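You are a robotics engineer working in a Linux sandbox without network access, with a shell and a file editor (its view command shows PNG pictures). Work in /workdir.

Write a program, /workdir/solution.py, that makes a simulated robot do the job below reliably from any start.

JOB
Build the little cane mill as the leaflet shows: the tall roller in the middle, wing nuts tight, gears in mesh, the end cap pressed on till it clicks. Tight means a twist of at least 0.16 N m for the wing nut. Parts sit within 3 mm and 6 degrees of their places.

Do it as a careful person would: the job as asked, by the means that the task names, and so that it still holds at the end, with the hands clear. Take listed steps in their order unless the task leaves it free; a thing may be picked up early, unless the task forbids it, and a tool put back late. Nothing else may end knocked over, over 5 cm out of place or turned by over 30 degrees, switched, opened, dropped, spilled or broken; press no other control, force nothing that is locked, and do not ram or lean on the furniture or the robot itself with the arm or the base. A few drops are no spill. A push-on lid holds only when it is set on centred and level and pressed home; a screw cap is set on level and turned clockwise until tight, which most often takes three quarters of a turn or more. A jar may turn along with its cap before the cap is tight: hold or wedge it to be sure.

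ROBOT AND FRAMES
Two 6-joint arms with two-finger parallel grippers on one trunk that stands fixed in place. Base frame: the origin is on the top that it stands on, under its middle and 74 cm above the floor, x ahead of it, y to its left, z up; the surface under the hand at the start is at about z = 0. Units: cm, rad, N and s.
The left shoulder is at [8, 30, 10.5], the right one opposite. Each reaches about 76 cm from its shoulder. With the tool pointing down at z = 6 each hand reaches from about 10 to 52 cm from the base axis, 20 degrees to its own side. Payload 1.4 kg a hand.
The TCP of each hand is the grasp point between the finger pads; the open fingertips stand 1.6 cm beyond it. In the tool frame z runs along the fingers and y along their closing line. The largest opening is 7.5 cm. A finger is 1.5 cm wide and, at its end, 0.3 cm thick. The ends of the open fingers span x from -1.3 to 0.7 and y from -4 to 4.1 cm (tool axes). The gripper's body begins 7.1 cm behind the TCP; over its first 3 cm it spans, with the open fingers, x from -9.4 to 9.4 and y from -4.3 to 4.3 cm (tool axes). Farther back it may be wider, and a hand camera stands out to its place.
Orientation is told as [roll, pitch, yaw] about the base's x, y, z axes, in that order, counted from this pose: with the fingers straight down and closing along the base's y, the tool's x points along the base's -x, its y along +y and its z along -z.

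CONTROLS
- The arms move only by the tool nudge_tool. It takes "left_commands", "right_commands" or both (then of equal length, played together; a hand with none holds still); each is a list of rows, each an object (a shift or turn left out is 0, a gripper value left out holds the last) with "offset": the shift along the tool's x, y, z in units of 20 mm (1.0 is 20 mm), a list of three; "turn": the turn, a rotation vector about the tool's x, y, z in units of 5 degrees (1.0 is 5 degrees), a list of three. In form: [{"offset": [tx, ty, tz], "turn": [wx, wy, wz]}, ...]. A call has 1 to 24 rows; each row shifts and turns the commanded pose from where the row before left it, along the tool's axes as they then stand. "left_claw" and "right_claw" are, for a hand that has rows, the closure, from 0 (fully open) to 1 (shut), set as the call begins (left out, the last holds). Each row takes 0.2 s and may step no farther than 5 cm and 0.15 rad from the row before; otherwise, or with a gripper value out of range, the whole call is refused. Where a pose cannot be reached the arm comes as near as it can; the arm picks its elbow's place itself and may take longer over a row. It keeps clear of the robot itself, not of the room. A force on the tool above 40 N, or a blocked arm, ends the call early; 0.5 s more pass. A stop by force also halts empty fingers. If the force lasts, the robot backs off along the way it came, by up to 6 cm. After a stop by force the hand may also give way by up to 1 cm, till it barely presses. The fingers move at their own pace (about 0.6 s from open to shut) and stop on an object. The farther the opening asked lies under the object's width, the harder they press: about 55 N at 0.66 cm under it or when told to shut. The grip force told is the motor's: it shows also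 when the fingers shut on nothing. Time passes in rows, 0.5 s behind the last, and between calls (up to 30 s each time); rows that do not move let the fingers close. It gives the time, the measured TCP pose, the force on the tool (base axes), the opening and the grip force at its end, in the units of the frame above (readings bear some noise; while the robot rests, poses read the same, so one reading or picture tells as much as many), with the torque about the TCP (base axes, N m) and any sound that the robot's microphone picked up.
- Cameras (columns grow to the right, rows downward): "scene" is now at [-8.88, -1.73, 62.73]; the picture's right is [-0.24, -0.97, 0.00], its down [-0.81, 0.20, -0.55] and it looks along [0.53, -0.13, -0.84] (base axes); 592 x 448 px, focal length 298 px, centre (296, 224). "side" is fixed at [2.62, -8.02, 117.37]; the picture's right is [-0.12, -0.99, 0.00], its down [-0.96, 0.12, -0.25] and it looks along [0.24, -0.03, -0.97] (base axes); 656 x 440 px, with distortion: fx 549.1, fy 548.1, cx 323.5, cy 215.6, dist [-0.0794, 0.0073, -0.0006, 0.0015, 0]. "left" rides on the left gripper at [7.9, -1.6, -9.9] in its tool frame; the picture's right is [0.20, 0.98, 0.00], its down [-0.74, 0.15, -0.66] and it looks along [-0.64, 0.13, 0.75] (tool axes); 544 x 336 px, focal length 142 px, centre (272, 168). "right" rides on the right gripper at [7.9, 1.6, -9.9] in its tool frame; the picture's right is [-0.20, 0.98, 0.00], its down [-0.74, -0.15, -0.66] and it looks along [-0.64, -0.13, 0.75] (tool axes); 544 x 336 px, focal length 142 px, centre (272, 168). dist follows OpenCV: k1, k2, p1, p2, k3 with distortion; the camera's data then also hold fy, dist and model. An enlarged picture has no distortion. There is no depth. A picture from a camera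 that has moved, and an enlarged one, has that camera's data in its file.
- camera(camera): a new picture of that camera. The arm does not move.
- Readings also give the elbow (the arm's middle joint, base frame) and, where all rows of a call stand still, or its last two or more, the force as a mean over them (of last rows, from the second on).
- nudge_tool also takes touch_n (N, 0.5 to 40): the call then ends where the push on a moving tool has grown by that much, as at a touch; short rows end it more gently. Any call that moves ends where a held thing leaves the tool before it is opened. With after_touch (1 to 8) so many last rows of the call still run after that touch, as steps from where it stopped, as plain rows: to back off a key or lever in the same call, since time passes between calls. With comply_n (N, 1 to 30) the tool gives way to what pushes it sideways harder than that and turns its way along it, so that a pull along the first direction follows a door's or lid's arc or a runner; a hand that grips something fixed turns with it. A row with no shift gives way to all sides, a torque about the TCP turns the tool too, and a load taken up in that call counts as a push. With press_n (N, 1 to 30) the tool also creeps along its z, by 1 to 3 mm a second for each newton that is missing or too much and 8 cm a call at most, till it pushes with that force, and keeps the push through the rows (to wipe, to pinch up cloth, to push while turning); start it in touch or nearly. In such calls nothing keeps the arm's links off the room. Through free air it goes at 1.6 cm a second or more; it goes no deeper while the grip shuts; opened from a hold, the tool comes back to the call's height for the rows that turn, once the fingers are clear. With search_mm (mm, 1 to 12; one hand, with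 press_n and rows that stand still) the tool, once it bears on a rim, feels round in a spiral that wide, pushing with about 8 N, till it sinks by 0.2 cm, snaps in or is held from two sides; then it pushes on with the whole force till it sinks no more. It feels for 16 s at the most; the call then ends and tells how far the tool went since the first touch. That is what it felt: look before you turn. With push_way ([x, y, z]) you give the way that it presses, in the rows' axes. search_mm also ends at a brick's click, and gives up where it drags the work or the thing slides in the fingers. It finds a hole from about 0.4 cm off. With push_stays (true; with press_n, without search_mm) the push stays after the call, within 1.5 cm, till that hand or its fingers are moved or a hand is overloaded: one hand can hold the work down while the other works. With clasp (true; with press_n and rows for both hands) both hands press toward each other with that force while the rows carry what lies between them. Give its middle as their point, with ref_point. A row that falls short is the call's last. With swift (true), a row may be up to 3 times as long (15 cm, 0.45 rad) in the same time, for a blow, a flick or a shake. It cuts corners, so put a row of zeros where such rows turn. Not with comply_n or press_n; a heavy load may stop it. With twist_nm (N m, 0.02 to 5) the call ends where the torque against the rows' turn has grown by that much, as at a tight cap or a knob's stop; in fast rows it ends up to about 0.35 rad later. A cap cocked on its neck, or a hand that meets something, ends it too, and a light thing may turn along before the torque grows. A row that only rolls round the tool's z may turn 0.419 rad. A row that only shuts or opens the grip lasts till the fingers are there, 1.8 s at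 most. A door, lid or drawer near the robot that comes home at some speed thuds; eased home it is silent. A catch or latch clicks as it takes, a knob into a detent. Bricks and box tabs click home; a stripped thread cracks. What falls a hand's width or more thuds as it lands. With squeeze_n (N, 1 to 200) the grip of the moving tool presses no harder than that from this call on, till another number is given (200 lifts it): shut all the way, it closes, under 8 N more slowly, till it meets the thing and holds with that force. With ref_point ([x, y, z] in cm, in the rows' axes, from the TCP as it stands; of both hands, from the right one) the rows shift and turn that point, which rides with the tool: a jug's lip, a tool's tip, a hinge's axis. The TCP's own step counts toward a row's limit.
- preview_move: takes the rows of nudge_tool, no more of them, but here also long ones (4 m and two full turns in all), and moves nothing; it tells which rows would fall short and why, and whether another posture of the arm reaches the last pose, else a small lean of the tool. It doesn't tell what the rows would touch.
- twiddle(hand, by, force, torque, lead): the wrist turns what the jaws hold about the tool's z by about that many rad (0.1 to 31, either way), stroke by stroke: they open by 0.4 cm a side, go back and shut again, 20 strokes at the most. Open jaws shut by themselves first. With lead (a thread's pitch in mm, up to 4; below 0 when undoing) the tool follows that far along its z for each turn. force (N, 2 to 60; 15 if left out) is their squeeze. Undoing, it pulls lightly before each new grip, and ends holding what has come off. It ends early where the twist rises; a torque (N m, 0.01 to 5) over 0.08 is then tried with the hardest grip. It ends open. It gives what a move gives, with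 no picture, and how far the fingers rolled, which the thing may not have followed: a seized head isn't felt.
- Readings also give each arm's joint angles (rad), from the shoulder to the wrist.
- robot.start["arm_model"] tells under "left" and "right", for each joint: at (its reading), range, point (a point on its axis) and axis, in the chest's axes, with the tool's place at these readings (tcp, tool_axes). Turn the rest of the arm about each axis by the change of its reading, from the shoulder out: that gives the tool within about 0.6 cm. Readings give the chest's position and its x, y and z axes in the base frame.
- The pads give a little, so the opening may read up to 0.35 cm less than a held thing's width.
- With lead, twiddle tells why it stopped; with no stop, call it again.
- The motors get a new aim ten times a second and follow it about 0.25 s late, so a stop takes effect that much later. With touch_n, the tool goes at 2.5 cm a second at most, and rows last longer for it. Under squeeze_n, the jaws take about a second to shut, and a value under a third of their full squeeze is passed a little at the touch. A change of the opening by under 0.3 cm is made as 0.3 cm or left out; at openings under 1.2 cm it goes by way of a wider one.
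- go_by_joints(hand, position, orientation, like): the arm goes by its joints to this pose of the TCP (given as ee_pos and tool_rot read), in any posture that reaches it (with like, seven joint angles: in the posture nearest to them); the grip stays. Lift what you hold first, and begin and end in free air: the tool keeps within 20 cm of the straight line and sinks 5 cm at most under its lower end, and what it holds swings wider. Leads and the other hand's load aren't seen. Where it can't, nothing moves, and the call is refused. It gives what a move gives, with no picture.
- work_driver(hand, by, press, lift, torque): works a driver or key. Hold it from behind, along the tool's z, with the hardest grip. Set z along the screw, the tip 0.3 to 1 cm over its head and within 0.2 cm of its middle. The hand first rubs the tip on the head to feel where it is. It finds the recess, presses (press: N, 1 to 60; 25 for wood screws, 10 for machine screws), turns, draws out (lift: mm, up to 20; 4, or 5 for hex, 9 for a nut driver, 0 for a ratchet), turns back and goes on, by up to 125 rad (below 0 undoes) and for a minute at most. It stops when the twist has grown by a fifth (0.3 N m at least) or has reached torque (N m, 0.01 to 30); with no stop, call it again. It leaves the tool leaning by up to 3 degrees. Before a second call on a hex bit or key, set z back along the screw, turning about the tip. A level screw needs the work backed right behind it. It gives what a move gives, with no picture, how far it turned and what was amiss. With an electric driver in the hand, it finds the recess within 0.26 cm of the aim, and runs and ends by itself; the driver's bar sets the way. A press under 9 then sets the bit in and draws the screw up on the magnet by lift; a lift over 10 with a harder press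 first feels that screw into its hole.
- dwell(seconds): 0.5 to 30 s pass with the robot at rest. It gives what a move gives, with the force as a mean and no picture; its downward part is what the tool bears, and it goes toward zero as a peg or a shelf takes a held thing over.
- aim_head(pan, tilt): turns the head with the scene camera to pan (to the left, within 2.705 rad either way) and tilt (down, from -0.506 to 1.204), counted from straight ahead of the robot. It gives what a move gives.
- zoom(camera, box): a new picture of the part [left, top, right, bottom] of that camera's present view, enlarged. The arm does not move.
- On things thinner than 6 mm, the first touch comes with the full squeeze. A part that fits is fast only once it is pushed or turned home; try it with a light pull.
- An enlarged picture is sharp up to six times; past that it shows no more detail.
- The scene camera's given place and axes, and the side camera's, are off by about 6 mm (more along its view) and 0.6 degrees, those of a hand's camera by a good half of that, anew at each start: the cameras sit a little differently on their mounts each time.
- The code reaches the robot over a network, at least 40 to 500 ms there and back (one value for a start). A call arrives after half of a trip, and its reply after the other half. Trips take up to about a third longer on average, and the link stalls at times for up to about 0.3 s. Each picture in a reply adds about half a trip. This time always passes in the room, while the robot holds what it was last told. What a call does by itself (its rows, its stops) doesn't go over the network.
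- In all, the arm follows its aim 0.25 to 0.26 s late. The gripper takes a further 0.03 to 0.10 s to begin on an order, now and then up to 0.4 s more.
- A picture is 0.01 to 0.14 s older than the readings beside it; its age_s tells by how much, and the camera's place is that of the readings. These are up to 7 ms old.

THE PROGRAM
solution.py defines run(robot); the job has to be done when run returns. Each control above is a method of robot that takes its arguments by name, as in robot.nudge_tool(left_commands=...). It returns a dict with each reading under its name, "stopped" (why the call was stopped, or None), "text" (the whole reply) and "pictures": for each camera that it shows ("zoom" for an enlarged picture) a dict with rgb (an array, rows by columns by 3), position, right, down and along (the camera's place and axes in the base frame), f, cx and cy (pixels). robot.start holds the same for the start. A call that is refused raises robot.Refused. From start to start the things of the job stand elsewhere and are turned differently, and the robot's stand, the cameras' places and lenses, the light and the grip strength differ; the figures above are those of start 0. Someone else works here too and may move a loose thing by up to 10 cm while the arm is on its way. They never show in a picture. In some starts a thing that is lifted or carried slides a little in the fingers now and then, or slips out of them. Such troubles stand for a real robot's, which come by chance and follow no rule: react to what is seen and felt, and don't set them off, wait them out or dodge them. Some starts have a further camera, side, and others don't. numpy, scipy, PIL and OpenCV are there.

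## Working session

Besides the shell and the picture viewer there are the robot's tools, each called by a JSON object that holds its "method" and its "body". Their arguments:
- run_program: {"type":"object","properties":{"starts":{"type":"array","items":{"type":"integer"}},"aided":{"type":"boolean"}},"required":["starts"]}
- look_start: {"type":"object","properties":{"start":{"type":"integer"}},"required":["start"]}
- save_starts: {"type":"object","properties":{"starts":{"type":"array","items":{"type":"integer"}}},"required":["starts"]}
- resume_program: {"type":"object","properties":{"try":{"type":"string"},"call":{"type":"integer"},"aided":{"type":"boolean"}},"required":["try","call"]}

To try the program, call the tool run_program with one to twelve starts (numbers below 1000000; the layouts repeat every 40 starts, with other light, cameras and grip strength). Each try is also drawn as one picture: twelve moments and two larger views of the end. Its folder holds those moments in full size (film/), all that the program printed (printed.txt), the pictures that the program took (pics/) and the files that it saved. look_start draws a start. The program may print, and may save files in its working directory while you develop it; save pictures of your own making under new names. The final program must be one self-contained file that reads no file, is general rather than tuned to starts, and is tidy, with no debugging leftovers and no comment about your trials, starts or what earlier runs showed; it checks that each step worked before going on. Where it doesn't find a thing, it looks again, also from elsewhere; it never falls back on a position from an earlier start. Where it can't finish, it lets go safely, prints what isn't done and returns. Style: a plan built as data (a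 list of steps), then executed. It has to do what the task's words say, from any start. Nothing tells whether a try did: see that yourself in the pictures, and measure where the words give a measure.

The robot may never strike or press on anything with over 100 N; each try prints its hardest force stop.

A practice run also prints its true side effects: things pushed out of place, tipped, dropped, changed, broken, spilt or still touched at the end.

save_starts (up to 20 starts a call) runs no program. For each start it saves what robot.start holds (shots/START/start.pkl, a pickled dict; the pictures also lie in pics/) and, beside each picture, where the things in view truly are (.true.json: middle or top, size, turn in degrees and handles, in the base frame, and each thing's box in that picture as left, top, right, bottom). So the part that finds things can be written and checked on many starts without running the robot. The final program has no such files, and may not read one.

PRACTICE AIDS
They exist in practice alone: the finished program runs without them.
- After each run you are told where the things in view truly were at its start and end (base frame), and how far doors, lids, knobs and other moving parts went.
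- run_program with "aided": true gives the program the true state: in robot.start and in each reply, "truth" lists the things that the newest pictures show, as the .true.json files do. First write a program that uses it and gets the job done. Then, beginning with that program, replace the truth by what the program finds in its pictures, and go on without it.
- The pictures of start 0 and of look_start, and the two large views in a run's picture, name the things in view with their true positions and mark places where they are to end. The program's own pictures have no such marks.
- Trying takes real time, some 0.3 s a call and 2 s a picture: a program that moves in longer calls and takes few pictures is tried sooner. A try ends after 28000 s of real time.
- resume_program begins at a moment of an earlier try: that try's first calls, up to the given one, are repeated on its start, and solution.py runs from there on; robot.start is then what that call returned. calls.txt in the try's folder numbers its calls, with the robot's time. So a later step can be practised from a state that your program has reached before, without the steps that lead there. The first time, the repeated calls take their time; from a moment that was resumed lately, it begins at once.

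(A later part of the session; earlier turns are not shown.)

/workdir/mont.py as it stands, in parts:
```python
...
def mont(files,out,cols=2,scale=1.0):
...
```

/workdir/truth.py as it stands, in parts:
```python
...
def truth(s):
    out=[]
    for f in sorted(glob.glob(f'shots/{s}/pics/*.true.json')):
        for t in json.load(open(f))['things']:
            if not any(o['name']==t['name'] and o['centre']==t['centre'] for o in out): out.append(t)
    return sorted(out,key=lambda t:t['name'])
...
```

```bash
cd /workdir; cat lib.py dev.py truth.py mont.py solution.py; cat tmp/t3.py
```

```text
import glob,pickle,sys,time
sys.path.insert(0,'/workdir')
for _f in sorted(glob.glob('/workdir/src/*.py')): exec(compile(open(_f).read(),_f,'exec'))
from mont import mont
from truth import truth,start
np.set_printoptions(precision=3,suppress=True,linewidth=170)
def draw(sightings,k=2,crop=False,pad=25,size=None):
    v=sightings[0].view; im=cv2.resize(v.rgb[...,::-1],None,fx=k,fy=k,interpolation=cv2.INTER_CUBIC); U=[]
    for s in sightings:
        uv=s.trace()[1]; U.append(uv)
        for p in uv: cv2.circle(im,tuple(((p+.5)*k*16-8).astype(int)),12,(0,255,0),-1,cv2.LINE_AA,4)
    U=np.vstack(U)
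    if crop and len(U):
        a=np.maximum((U.min(0)-pad)*k,0).astype(int); b=((U.max(0)+pad)*k).astype(int); im=im[a[1]:b[1],a[0]:b[0]]
    if size: f=size/max(im.shape[:2]); im=cv2.resize(im,None,fx=f,fy=f,interpolation=cv2.INTER_AREA)
    return im
def bundle(build,D,keys,items,iters=4,pitch=1.0,prior=0.2,quiet=False):
    """items: list of (sighting, unknown or None) ; build(D)->shape shared by those whose .tag is True. Schur on dims."""
    for it in range(iters):
        sh=build(D); alt=[build({**D,k:D[k]+.011}) for k in keys]
        H=np.eye(len(keys))/prior**2; g=np.zeros(len(keys)); sc=[]
        for S,U in items:
            for s in S:
                if getattr(s,'tag',True): s.shape=sh
            f=Fit(S,U); f.run((0,)) ; sc.append(f.score)
            Hs=np.zeros((len(f.x)+len(keys),)*2); gs=np.zeros(len(Hs))
            for s,tw in zip(S,f._twists()):
                seen,uv,n,pa=s.trace()
                if len(uv)<5: continue
                push=np.column_stack([n,-(n*seen[:,:2]).sum(1)/seen[:,2]])*s.view.f/seen[:,2:]
                J=np.hstack([push,cross(seen,push)])@tw; Jd=np.zeros((len(uv),len(keys)))
                if getattr(s,'tag',True):
                  m=s.most; s.most=10**6
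                  for j,a in enumerate(alt):
                    s.shape=a; s2,uv2,n2,_=s.trace()
                    d,i=spatial.cKDTree(s2).query(seen); ok=(d<.6*sh.step)&(abs((n2[i]*n).sum(1))>.98)
                    dd=((uv2[i]-uv)*(n+n2[i]*np.sign((n2[i]*n).sum(1))[:,None])/2).sum(1)/.011
                    Jd[:,j]=np.where(ok&(abs(dd)<3*s.view.f/seen[:,2]),dd,0)
                  s.shape=sh; s.most=m
                pl,pw=edge_peaks(*edge_profiles(s.view,uv,n,pa,pitch)); pl=pl*pitch
                wd=max(1.2,4/(1+it))*pitch
                pull=pw*np.exp(-.5*(pl/wd)**2); t=pl[np.arange(len(uv)),pull.argmax(1)]; w=pull.max(1)/(pull.max(1)+.15)
                A=np.hstack([J,Jd]); Hs+=A.T@(A*w[:,None]); gs+=A.T@(w*t)
            k=len(f.x); Hpp=Hs[:k,:k]+np.eye(k); Hi=np.linalg.inv(Hpp)
            H+=Hs[k:,k:]-Hs[k:,:k]@Hi@Hs[:k,k:]; g+=gs[k:]-Hs[k:,:k]@Hi@gs[:k]
            for u in U: u.guess=u.T
        d=np.linalg.solve(H,g)
        for k,x in zip(keys,d): D[k]=float(D[k]+x)
        if not quiet or it==iters-1: print('%.3f'%np.mean(sc),' '.join('%s=%.3f'%(k,D[k]) for k in keys))
    print('sd',' '.join('%s:%.3f'%(k,x) for k,x in zip(keys,np.sqrt(np.diag(np.linalg.inv(H))))))
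    return D
import time, pickle, sys
exec(open('/workdir/src/a_geo.py').read())
np.set_printoptions(precision=3,suppress=True,linewidth=170)
def tool(p,tilt=0,az=0,roll=0):
    """tool at p leaning by tilt (deg) toward azimuth az; roll about own z"""
    return pose(p,rot(Z*az*DEG)@rot(-Y*tilt*DEG)@TOOL_DOWN@rot(Z*roll*DEG))
class Dev:
    def __init__(s,robot):
        s.r=robot; s.last=robot.start; s.log=[]; s.f=open('log.txt','w'); s.t0=time.time()
    def p(s,*a): print('%.0f'%(time.time()-s.t0),*a,file=s.f,flush=True)
    def call(s,name,**k):
        r=getattr(s.r,name)(**k)
        if 'left_ee_pos' in r: s.last=r
        return r
    def T(s,side): return read_pose(s.last,side)
    def rows(s,A,poses):
        out=[]
        for B in poses:
            D=inv(A)@B; out.append({'offset':list(D[:3,3]/2),'turn':list(rotvec(D)/(5*DEG))}); A=B
        return out
    def move(s,side,B,step=3.0,joint=False,**k):
        A=s.T(side); d,a=gap(A,B); n=max(1,int(math.ceil(max(d/step,a/0.12))))
        if joint:
            qa,qb=joints_for(side,A)[0],joints_for(side,B)[0]; n=max(n,int(abs(qa-qb).max()/0.07)+1)
            while True:
                P=[chain(side,qa+(qb-qa)*i/n)[2] for i in range(n+1)]
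                g=np.array([gap(a,b) for a,b in zip(P,P[1:])])
                if g[:,0].max()<4.5 and g[:,1].max()<.14: break
                n+=1
            P=P[1:]
        else: P=[blend(A,B,(i+1)/n) for i in range(n)]
        R=s.rows(A,P)
        for i in range(0,len(R),24): r=s.call('nudge_tool',**{side+'_commands':R[i:i+24]},**k)
        s.p('move',side,B[:3,3],'err',np.round(gap(s.T(side),B),3),r['stopped'],[v for k_,v in r.items() if 'reach' in k_])
        return r
    def claw(s,side,c,**k): return s.call('nudge_tool',**{side+'_commands':[{}],side+'_claw':c},**k)
    def keep(s,tag,cam,r):
        p=list(r['pictures'].values())[0]
        s.log.append(dict(tag=tag,cam=cam,pic=p,state={k:v for k,v in s.last.items() if k not in('pictures','text','arm_model')},truth=r.get('truth')))
        return p
    def cam(s,cam,tag=''): return s.keep(tag,cam,s.r.camera(camera=cam))
    def zoom(s,cam,box,tag=''): return s.keep(tag,cam,s.r.zoom(camera=cam,box=[float(b) for b in box]))
    def zoom_at(s,cam,P,k,tag='',full=None):
        p=full or s.r.start['pictures'][cam]; h,w=p['rgb'].shape[:2]
        d=np.asarray(P,float)-p['position']; u=p['cx']+p['f']*(d@p['right'])/(d@p['along']); v=p['cy']+p['f']*(d@p['down'])/(d@p['along'])
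        u=min(max(u,w/k/2),w-w/k/2); v=min(max(v,h/k/2),h-h/k/2)
        return s.zoom(cam,[u-w/k/2,v-h/k/2,u+w/k/2,v+h/k/2],tag)
    def save(s): pickle.dump(s.log,open('data.pkl','wb'))
import json,glob,pickle
def truth(s):
    out=[]
    for f in sorted(glob.glob(f'shots/{s}/pics/*.true.json')):
        for t in json.load(open(f))['things']:
            if not any(o['name']==t['name'] and o['centre']==t['centre'] for o in out): out.append(t)
    return sorted(out,key=lambda t:t['name'])
def start(s): return pickle.load(open(f'shots/{s}/start.pkl','rb'))
import sys, cv2, numpy as np
def mont(files,out,cols=2,scale=1.0):
    ims=[cv2.imread(f) if isinstance(f,str) else f for f in files]
    ims=[cv2.resize(i,None,fx=scale,fy=scale,interpolation=cv2.INTER_CUBIC if scale>1 else cv2.INTER_AREA) for i in ims]
    h=max(i.shape[0] for i in ims); w=max(i.shape[1] for i in ims)
    rows=(len(ims)+cols-1)//cols
    M=np.zeros((rows*h,cols*w,3),np.uint8)
    for k,i in enumerate(ims):
        M[k//cols*h:k//cols*h+i.shape[0],k%cols*w:k%cols*w+i.shape[1]]=i
    cv2.imwrite(out,M)
if __name__=='__main__':
    mont(sys.argv[4:],sys.argv[1],int(sys.argv[2]),float(sys.argv[3]))
exec(open('/workdir/dev.py').read())
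def run(robot):
    d=Dev(robot); tr=robot.start['truth']
    yb=[t for t in tr if t['name']=='bridge plate'][0]['centre'][1]
    for side,sg in (('left',1),('right',-1)):
        A=d.T(side); d.move(side,tool(A[:3,3]+[0,0,9],25,0))
        d.move(side,chain(side,[sg*1.5,-0.5,2.0,1.0,0,0])[2],joint=True)
    for cam in ('scene','side'):
        for P in ([33,yb,3],[37,yb+25,3],[37,yb-25,3]): d.zoom_at(cam,P,2.5,'wide')
    side,sg='right',-1
    d.move(side,tool([28,sg*25,25],35,-sg*20),joint=True)
    eye=robot.start['pictures']['scene']['position']
    for k,(tilt,az,roll,claw) in enumerate([(50,0,0,0),(50,0,90,0),(50,0,-90,1),(20,90,-10,1),(45,100,10,0),(45,100,100,0),(30,-60,-100,0)]):
        T=tool([38,yb-6,25 if tilt>40 else 20],tilt,az,roll); d.p(joints_for(side,T))
        if joints_for(side,T)[1]<0: continue
        d.move(side,T,joint=True); d.claw(side,claw)
        f=d.cam(side,'cal'); d.zoom_at(side,[33,yb,3],2,'calz',f)
        for cam in ('scene','side'): d.zoom_at(cam,apply(T,[-1,0,-6]),4,'grip')
    d.claw(side,0)
    for side,sg in (('right',-1),('left',1)):
        d.move(side,tool([28,sg*25,25],35,-sg*20),joint=True)
        seen=set()
        for t in tr:
            c=np.array(t['centre']); key=(t['name'],t['tilt']>45)
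            if (c[1]<yb)!=(side=='right') or key in seen or t['name'] in('bridge plate','mill foot'): continue
            seen.add(key); az=heading(c-ARM_BASE[side])/DEG
            for roll,tilt in ((-50,20),(40,35)):
                for back in (0,3,6,9,12):
                    T=tool(c*[1,1,0]+[0,0,20 if side=='left' else 12]-back*unit((c-ARM_BASE[side])*[1,1,0]),tilt,az,roll)
                    if joints_for(side,T)[1]>0.02 and T[0,3]<52: break
                else: continue
                d.move(side,T,joint=True); f=d.cam(side,'near'); d.zoom_at(side,c,5 if 'roller' not in t['name'] and 'crank' not in t['name'] else 3,'part:'+t['name'],f)
            for cam in ('scene','side'): pass
        d.move(side,tool([28,sg*25,25],35,-sg*20),joint=True)
        d.move(side,chain(side,[sg*1.5,-0.5,2.0,1.0,0,0])[2],joint=True)
    for t in tr:
        for cam in ('scene','side'): d.zoom_at(cam,t['centre'],6,'far:'+t['name'])
    d.save()
exec(open('lib.py').read())
st=start(0); p=st['pictures']['scene']; v=View(p,camera_pose(p))
print(v.on_plane([(156,287),(150+131/710*130,120+208/538*140*538/538)],1.2)-[32.5,-22,0])
for k,uv in ((11,(24,190)),(10,(578,45))):
    import json
    j=json.load(open('runs/004_start0/pics/%03d_zoom.json'%k)); j['rgb']=cv2.imread('runs/004_start0/pics/%03d_zoom.png'%k)
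    v=View(j,camera_pose(j)); print(v.on_plane(np.array([uv if k==10 else (uv[0],uv[1])])/1.2,1.2)-[32.5,-22,0])
L=pickle.load(open('runs/006_start2/data.pkl','rb'))
D=dict(h=2.0,rho=.24,br=1.72,bz=2.9,bore=.98,ch=1.13,cd=.15,p=5.0,sp=10.9,sr=1.25,sz=2.7,floor=1.0,st=12.9,str=.4,str2=.3,w=6,l=13,bx=15,bh=.65,bs=.47,bt=1.8)
def foot(D):
    s=Shape(0.25,COLOURED); h,r=D['h'],D['rho']; w,l=D['w'],D['l']
    s.box(-w+r,w-r,-l+r,l-r,0,D['floor'],False); s.box(-8.5,-6,-1.5,1.5,0,1,False)
    c=np.array([(-w+r,-l+r),(w-r,-l+r),(w-r,l-r),(-w+r,l-r)])
    runs=[(c[0],c[1]),(c[1],c[2]),(c[2],c[3]),(c[3],(c[3][0],2)),((c[0][0],-2),c[0])]
    for a,b in runs:
        s.rod((*a,h-r),(*b,h-r),r,paint=OUTLINE)
        lo,hi=np.minimum(a,b)-r,np.maximum(a,b)+r
        s.box(lo[0],hi[0],lo[1],hi[1],0,h-r,False)
    for y in(-1,0,1):
        at=(0,y*D['p']); s.drum(D['br'],D['floor'],D['bz'],at,(False,True),False,step=.15); s.circle(D['ch'],D['bz'],at,step=.15); s.circle(D['bore'],D['bz']-D['cd'],at,(D['ch'],D['bz']),step=.15)
        s.circle(D['bh'],D['bt'],(D['bx'],y*D['p']),step=.15)
    for y in(-1,1):
        at=(0,y*D['sp']); s.drum(D['sr'],D['floor'],D['sz'],at,(False,True),False,step=.15); s.drum(D['str'],D['sz'],D['st']-.2,at,(False,False)); s.circle(D['str2'],D['st'],at)
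        s.circle(D['bs'],D['bt'],(D['bx'],y*D['sp']),step=.15)
    s.box(D['bx']-2.3,D['bx']+2.3,-12.5,12.5,D['bt']-1,D['bt'])
    return s.finish()
if __name__=='__main__':
  M=pose((32.5,-7,1.2)); sh=foot(D); items=[]
  for e in [e for e in L if e['tag']=='calz']:
    v=View(e['pic'],camera_pose(e['pic'])); u=Unknown(M,1,2.5)
    s=Sighting(v,sh,[u],most=1500); f=Fit([s],[u]).run((1,.7,.5,.2,.05,0)); u.guess=u.T
    print('%.2f'%f.score,end=' ')
    if f.score>.36: items.append(([s],[u]))
  D=bundle(foot,D,[k for k in D if k not in('floor','bx','bt')],items,7,quiet=True)
  mont([draw(S,1.3) for S,U in items[1:20:5]],'tmp/a.png',2,1)
```

```bash
cd /workdir; cat > tmp/v1.py <<'E'
exec(open('lib.py').read())
L=pickle.load(open('runs/008_start38/data.pkl','rb'))
for i,e in enumerate(L): print(i,e['tag'],e['cam'],end=' | ')
mont([e['pic']['rgb'][...,::-1] for e in L if e['tag'].startswith('part:')],'tmp/a.png',4,0.9)
mont([e['pic']['rgb'][...,::-1] for e in L if e['tag'].startswith('grip')],'tmp/b.png',4,0.75)
E
python tmp/v1.py; ls runs/004_start0/pics | head -50
```

```text
0 wide scene | 1 wide scene | 2 wide scene | 3 wide side | 4 wide side | 5 wide side | 6 cal right | 7 calz right | 8 grip scene | 9 grip side | 10 cal right | 11 calz right | 12 grip scene | 13 grip side | 14 cal right | 15 calz right | 16 grip scene | 17 grip side | 18 cal right | 19 calz right | 20 grip scene | 21 grip side | 22 near right | 23 part:iron gear right | 24 near right | 25 part:iron gear right | 26 near right | 27 part:mill crank right | 28 near right | 29 part:mill crank right | 30 near right | 31 part:wing nut right | 32 near right | 33 part:wing nut right | 34 near right | 35 part:end cap right | 36 near right | 37 part:end cap right | 38 near left | 39 part:bronze bush left | 40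 near left | 41 part:bronze bush left | 42 near left | 43 part:side roller left | 44 near left | 45 part:side roller left | 46 near left | 47 part:bronze bush left | 48 near left | 49 part:bronze bush left | 50 near left | 51 part:king roller left | 52 near left | 53 part:side roller left | 54 near left | 55 part:side roller left | 56 near left | 57 part:spacer tube left | 58 near left | 59 part:spacer tube left | 60 far:bronze bush scene | 61 far:bronze bush side | 62 far:side roller scene | 63 far:side roller side | 64 far:iron gear scene | 65 far:iron gear side | 66 far:bronze bush scene | 67 far:bronze bush side | 68 far:king roller scene | 69 far:king roller side | 70 far:iron gear scene | 71 far:iron gear side | 72 far:bronze bush scene | 73 far:bronze bush side | 74 far:side roller scene | 75 far:side roller side | 76 far:iron gear scene | 77 far:iron gear side | 78 far:spacer tube scene | 79 far:spacer tube side | 80 far:spacer tube scene | 81 far:spacer tube side | 82 far:bridge plate scene | 83 far:bridge plate side | 84 far:mill crank scene | 85 far:mill crank side | 86 far:wing nut scene | 87 far:wing nut side | 88 far:wing nut scene | 89 far:wing nut side | 90 far:end cap scene | 91 far:end cap side | 000_left.json
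000_left.png
000_right.json
000_right.png
000_scene.json
000_scene.png
000_side.json
000_side.png
001_zoom.json
001_zoom.png
002_zoom.json
002_zoom.png
003_zoom.json
003_zoom.png
004_zoom.json
004_zoom.png
005_zoom.json
005_zoom.png
006_zoom.json
006_zoom.png
007_zoom.json
007_zoom.png
008_zoom.json
008_zoom.png
009_zoom.json
009_zoom.png
010_zoom.json
010_zoom.png
011_zoom.json
011_zoom.png
012_zoom.json
012_zoom.png
013_zoom.json
013_zoom.png
015_zoom.json
015_zoom.png
016_zoom.json
016_zoom.png
```

View /workdir/tmp/a.png

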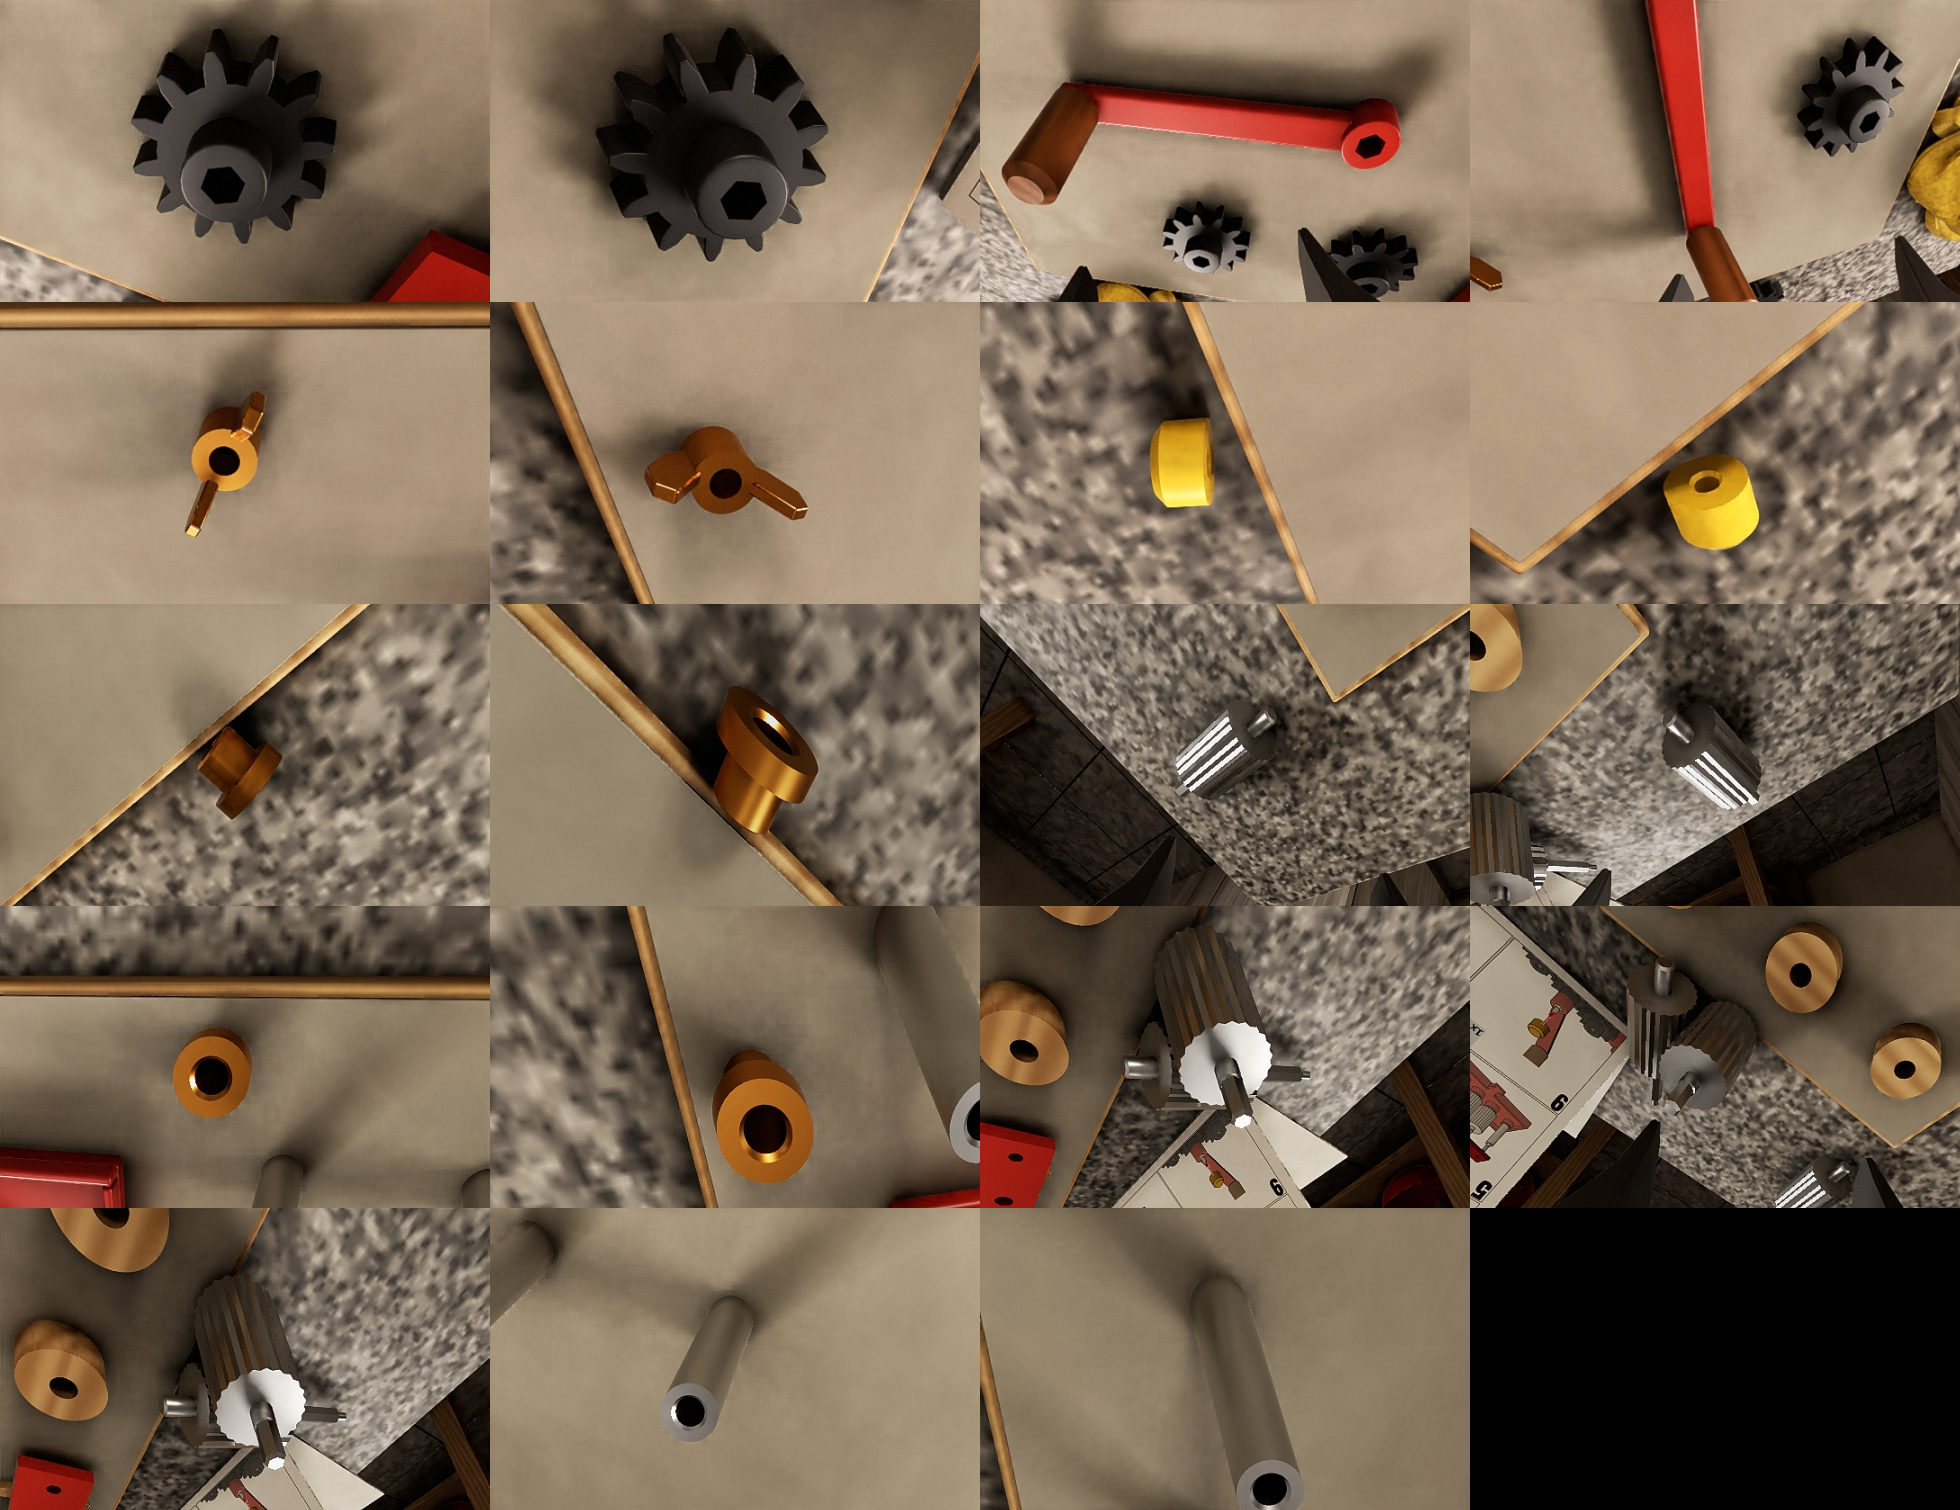

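View /workdir/tmp/b.png

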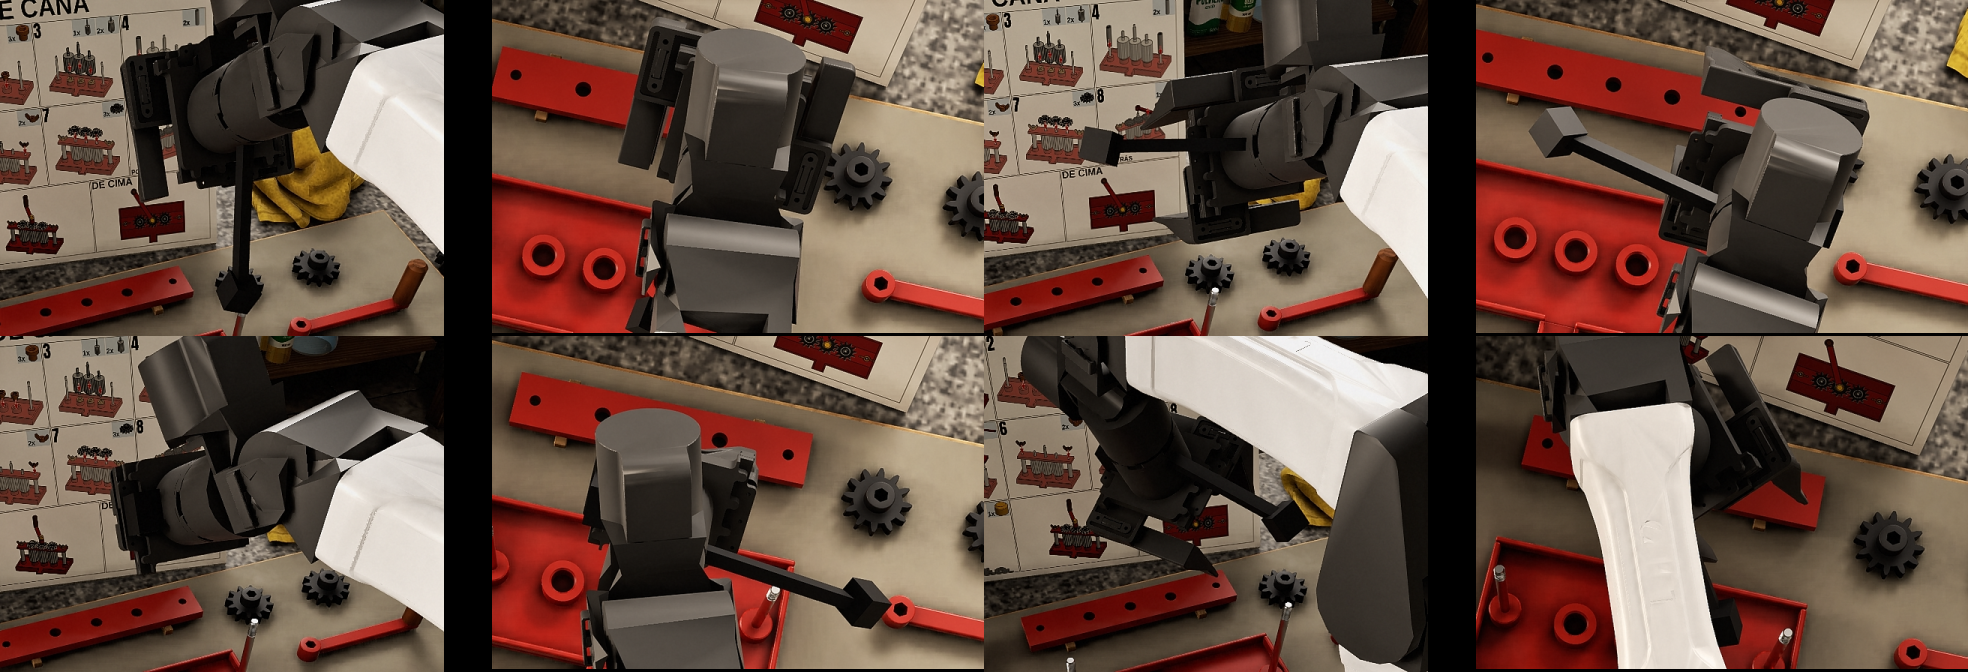

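View /workdir/start0/pics/000_scene.png

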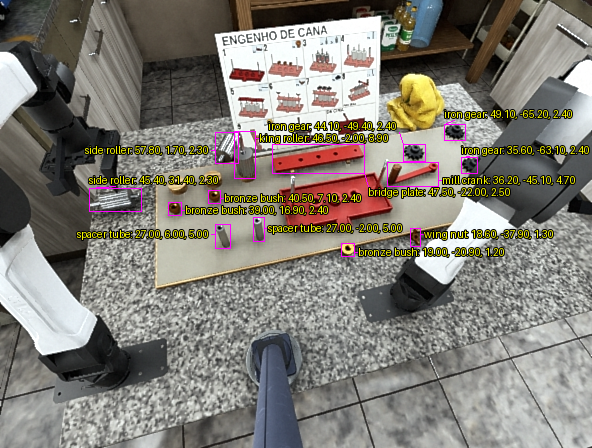

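```bash
cd /workdir; cat > tmp/v2.py <<'E'
exec(open('lib.py').read())
ab={'bronze bush':'b','side roller':'s','king roller':'K','iron gear':'g','mill crank':'C','wing nut':'w','end cap':'e'}
for s in range(40):
    T=truth(s); br=[t for t in T if t['name']=='bridge plate'][0]['centre']
    print(s,'(%g,%g)'%(br[0]-15,br[1]),' '.join('%s%.0f,%.0f%s'%(ab[t['name']],t['centre'][0],t['centre'][1],('/%.0f'%t['tilt'] if t['tilt']>3 else ('' if 'roller' not in t['name'] else '^%.1f'%t['centre'][2]))) for t in T if t['name'] in ab))
E
python tmp/v2.py
```

```text
0 (32.5,-22) b39,17 b40,7 b19,-21 e18,-55 g36,-63 g44,-49 g49,-65 K46,-2^8.9 C36,-45 s45,31/90 s58,2/90 w19,-38/27 w23,-58
1 (32.5,-12) b58,32/71 b23,18 b23,12 e23,-41 g48,-31 g47,-44 g48,-54 K46,8^8.9 C33,-49 s44,30^7.1 s57,22/101 w20,-18 w18,-40
2 (32.5,-7) b54,23/73 b36,12 b23,10 e25,-45 g42,-54 g47,-33 g46,-45 K46,13^8.9 C38,-29 s60,30/90 s46,22^7.2 w21,-3
3 (32.5,-12) b50,23 b32,14 b27,25 e22,-41 g44,-31 g46,-41 g47,-55 K46,8^8.9 C37,-47 s44,31^7.1 s54,16^5.9 w20,-17 w18,-51/10
4 (32.5,-2) b50,47/180 b21,18 b19,-8/71 e30,-49 g42,-20 g47,-49 g38,-48/14 K64,23/90 C41,-33 s32,51/90 s46,27^7.2 w17,4 w28,-34
5 (32.5,-12) b35,28 b19,-6 b37,19 e17,-48/180 g48,-30 g46,-39 g44,-50 K46,8^8.9 C36,-41 s52,27^7.1 s57,15/100 w17,-12/125 w22,-41
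6 (32.5,-22) b34,18 b37,0 b19,6/75 e28,-68 g50,-41 g46,-51 g45,-59 K52,-12/90 C34,-54 s42,21^7.1 s52,9^7.1 w19,-22/48 w17,-63/125
7 (32.5,-2) b41,36 b17,13 b32,19 e25,-41 g46,-22 g47,-36 g43,-48/17 K46,18^8.9 C37,-33 s52,39^7.1 s62,23/90 w30,-24 w20,-43
8 (32.5,-12) b46,34/70 b22,15 b40,21 e31,-55 g44,-31 g46,-41 g44,-52 K46,8^8.9 C36,-41 s53,23^7.1 s48,14/4 w20,-37 w19,-49/48
9 (32.5,-12) b35,30 b22,9 b24,23 e17,-44 g50,-33 g46,-41 g42,-55 K46,8^8.9 C33,-38 s48,32^7.1 s52,19^7.1 w18,-24 w22,-43
10 (32.5,-12) b35,32 b31,23 b33,5 e22,-47 g46,-32 g44,-42 g48,-55 K46,8^8.9 C36,-41 s45,31^7.1 s57,21/101 w19,-17/48 w31,-53
11 (32.5,-12) b41,25 b15,7/180 b42,-3 e22,-42 g40,-59 g35,-34 g43,-32 K56,-1/90 C42,-47 s51,25^7.1 s52,18^7.1 w18,-29/4 w22,-52
12 (32.5,-2) b42,37 b22,33 b32,16 e29,-40 g48,-23 g38,-43 g46,-40 K46,18^8.9 C35,-25 s53,52/90 s51,29^7.1 w19,-19/27 w24,-30
13 (32.5,-22) b39,16 b18,-14 b22,12 e28,-63 g50,-43 g38,-70 g47,-64 K46,-2^8.9 C36,-53 s45,22^7.1 s52,16/90 w17,-45/90 w24,-56
14 (32.5,-12) b34,30 b14,-9/180 b22,15 e30,-57 g43,-32 g46,-41 g44,-49 K46,8^8.9 C36,-41 s57,24/101 s51,16^7.1 w19,-44/26
15 (32.5,-12) b46,33 b19,12 b27,20 e24,-49 g46,-32 g36,-57/19 g45,-59/13 K46,8^8.9 C36,-41 s37,27^7.1 s46,17^7.2 w17,-23/90 w25,-57
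16 (32.5,-2) b34,39 b23,34 b18,2 e28,-32 g44,-34 g33,-48/16 g45,-50 K63,34/90 C36,-31 s35,36/90 s54,25^5.9 w23,-20 w22,-43
17 (32.5,-12) b38,38/180 b35,23 b32,4 e24,-39 g38,-35 g48,-60 g46,-50 K46,8^8.9 C37,-54 s42,40/90 s52,9/90 w29,-36 w22,-52
18 (32.5,-2) b32,43/74 b13,10/180 b21,34 e26,-48 g45,-29 g38,-44 g46,-40 K58,24/102 C33,-25 s54,28^5.9 s46,27^7.2 w18,-23 w21,-42
19 (32.5,-22) b44,21 b34,-3 b23,14 e26,-65 g48,-41 g48,-68/14 g37,-70 K52,19^8.8 C36,-50 s34,23^5.9 s57,11/101 w24,-42 w20,-62
20 (32.5,-12) b33,28 b23,16 b23,24 e17,-47 g46,-37 g49,-51 g34,-55 K46,8^8.9 C33,-38 s49,31^7.1 s46,17^7.2 w17,-27 w25,-57
21 (32.5,-22) b34,27/180 b22,13 b40,5 e21,-55 g46,-42 g46,-51 g37,-68/15 K52,14^8.8 C41,-55 s42,21^7.1 s62,6/90 w17,-46 w29,-65
22 (32.5,-22) b42,18 b25,-6 b33,-2 e30,-59 g46,-42 g37,-62 g47,-52 K46,-2^8.9 C37,-49 s52,16^7.1 s62,9/90 w17,-43 w22,-58
23 (32.5,-12) b46,33/71 b31,7 b13,-11/180 e19,-46 g46,-32 g48,-42 g44,-55 K46,8^8.9 C37,-38 s42,25^7.1 s46,17^7.2 w18,-31 w26,-53
24 (32.5,-12) b40,30 b34,4 b34,18/71 e22,-42 g48,-43 g36,-45 g38,-58/14 K46,8^8.9 C34,-31 s38,19/90 s62,14/90 w18,-35 w24,-47
25 (32.5,-22) b52,13 b42,13 b30,14 e26,-67/43 g43,-40 g46,-51 g36,-63 K56,-11/90 C36,-51 s38,19^7.1 s46,7^7.2 w20,-32 w19,-59/50
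26 (32.5,-2) b34,41 b34,17 b20,22 e20,-42 g43,-35 g49,-49 g34,-44 K46,18^8.9 C33,-24 s49,41^7.1 s53,34^7.1 w20,9 w22,-38
27 (32.5,-12) b36,30 b25,21 b36,17 e25,-46 g42,-33 g44,-51 g34,-57/23 K64,19/90 C36,-41 s36,25/90 s57,12/101 w21,-35 w31,-48
28 (32.5,-12) b49,30 b38,21 b22,24 e23,-51 g46,-32 g46,-39 g33,-57/19 K46,8^8.9 C36,-41 s43,33^5.9 s51,15^7.1 w18,-10 w24,-40
29 (32.5,-12) b36,29 b32,10 b31,24 e30,-41 g40,-30 g48,-40 g48,-59/13 K41,0/90 C35,-46 s43,37/90 s58,21/90 w21,-34 w18,-44
30 (32.5,-12) b40,28 b31,17 b44,5 e30,-56 g47,-37 g39,-57/18 g49,-55 K53,14^8.8 C38,-42 s54,28^5.9 s46,17^7.2 w21,-34 w19,-43
31 (32.5,-2) b52,40 b24,30 b40,30 e28,-43 g46,-22 g46,-31 g43,-45 K46,18^8.9 C36,-31 s43,47/90 s53,26^7.1 w18,-2 w22,-42
32 (32.5,-12) b50,25 b23,21 b34,20 e30,-45 g47,-39 g35,-55 g48,-58/15 K46,8^8.9 C40,-38 s51,41/90 s41,29^7.1 w21,-29 w24,-44
33 (32.5,-12) b45,30 b21,15 b45,4 e27,-52 g43,-34 g49,-59 g43,-45 K58,14/101 C36,-41 s52,28^7.1 s46,17^7.2 w25,-32 w18,-45
34 (27.5,-7) b29,34 b37,30 b28,11 e22,-47 g42,-27 g44,-40 g34,-49 K42,13^8.9 C39,-33 s42,36^7.1 s47,23^7.1 w13,-20 w12,-42/90
35 (27.5,-7) b29,43/180 b12,20 b26,27 e23,-53 g38,-37 g32,-51 g42,-53/15 K46,10^8.8 C32,-36 s49,31^5.9 s47,21^7.1 w16,-30 w19,-38
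36 (32.5,-22) b40,18 b27,-6 b21,12 e18,-62 g46,-42 g34,-47 g49,-63 K60,4/90 C38,-63 s62,22/90 s58,13/90 w26,-38 w28,-56
37 (32.5,-12) b35,31 b21,-6 b18,2 e30,-46 g35,-55 g48,-32 g48,-46 K46,8^8.9 C30,-39 s51,31^7.1 s46,17^7.2 w23,-31 w17,-46
38 (32.5,-22) b32,23/90 b22,-5 b13,15 e25,-68/90 g46,-41 g45,-51 g40,-69/12 K58,1/101 C36,-51 s62,20/90 s54,5^5.9 w23,-44 w25,-55
39 (32.5,-22) b34,18 b20,-14 b42,-26 e25,-59 g47,-41 g32,-67/20 g48,-68/14 K46,-2^8.9 C33,-50 s46,23^5.9 s59,9/90 w17,-20 w19,-50
```

```bash
cd /workdir; cat > tmp/v1.py <<'E'
exec(open('lib.py').read())
L=pickle.load(open('runs/008_start38/data.pkl','rb'))
def crop(e,w=300):
    im=e['pic']['rgb'][...,::-1]; h,ww=im.shape[:2]; return im[h//2-w//2:h//2+w//2,ww//2-w//2:ww//2+w//2]
mont([crop(L[i],w) if w==400 else cv2.resize(crop(L[i],w),(400,400),interpolation=cv2.INTER_CUBIC) for i,w in ((62,400),(63,400),(68,400),(69,400),(74,400),(84,400),(85,400),(64,200),(65,200),(86,140),(87,140),(88,140),(60,140),(61,140),(66,140),(90,140),(91,140),(78,250),(79,250),(82,400))],'tmp/a.png',5,1)
E
python tmp/v1.py
```

```text
(no output)
```

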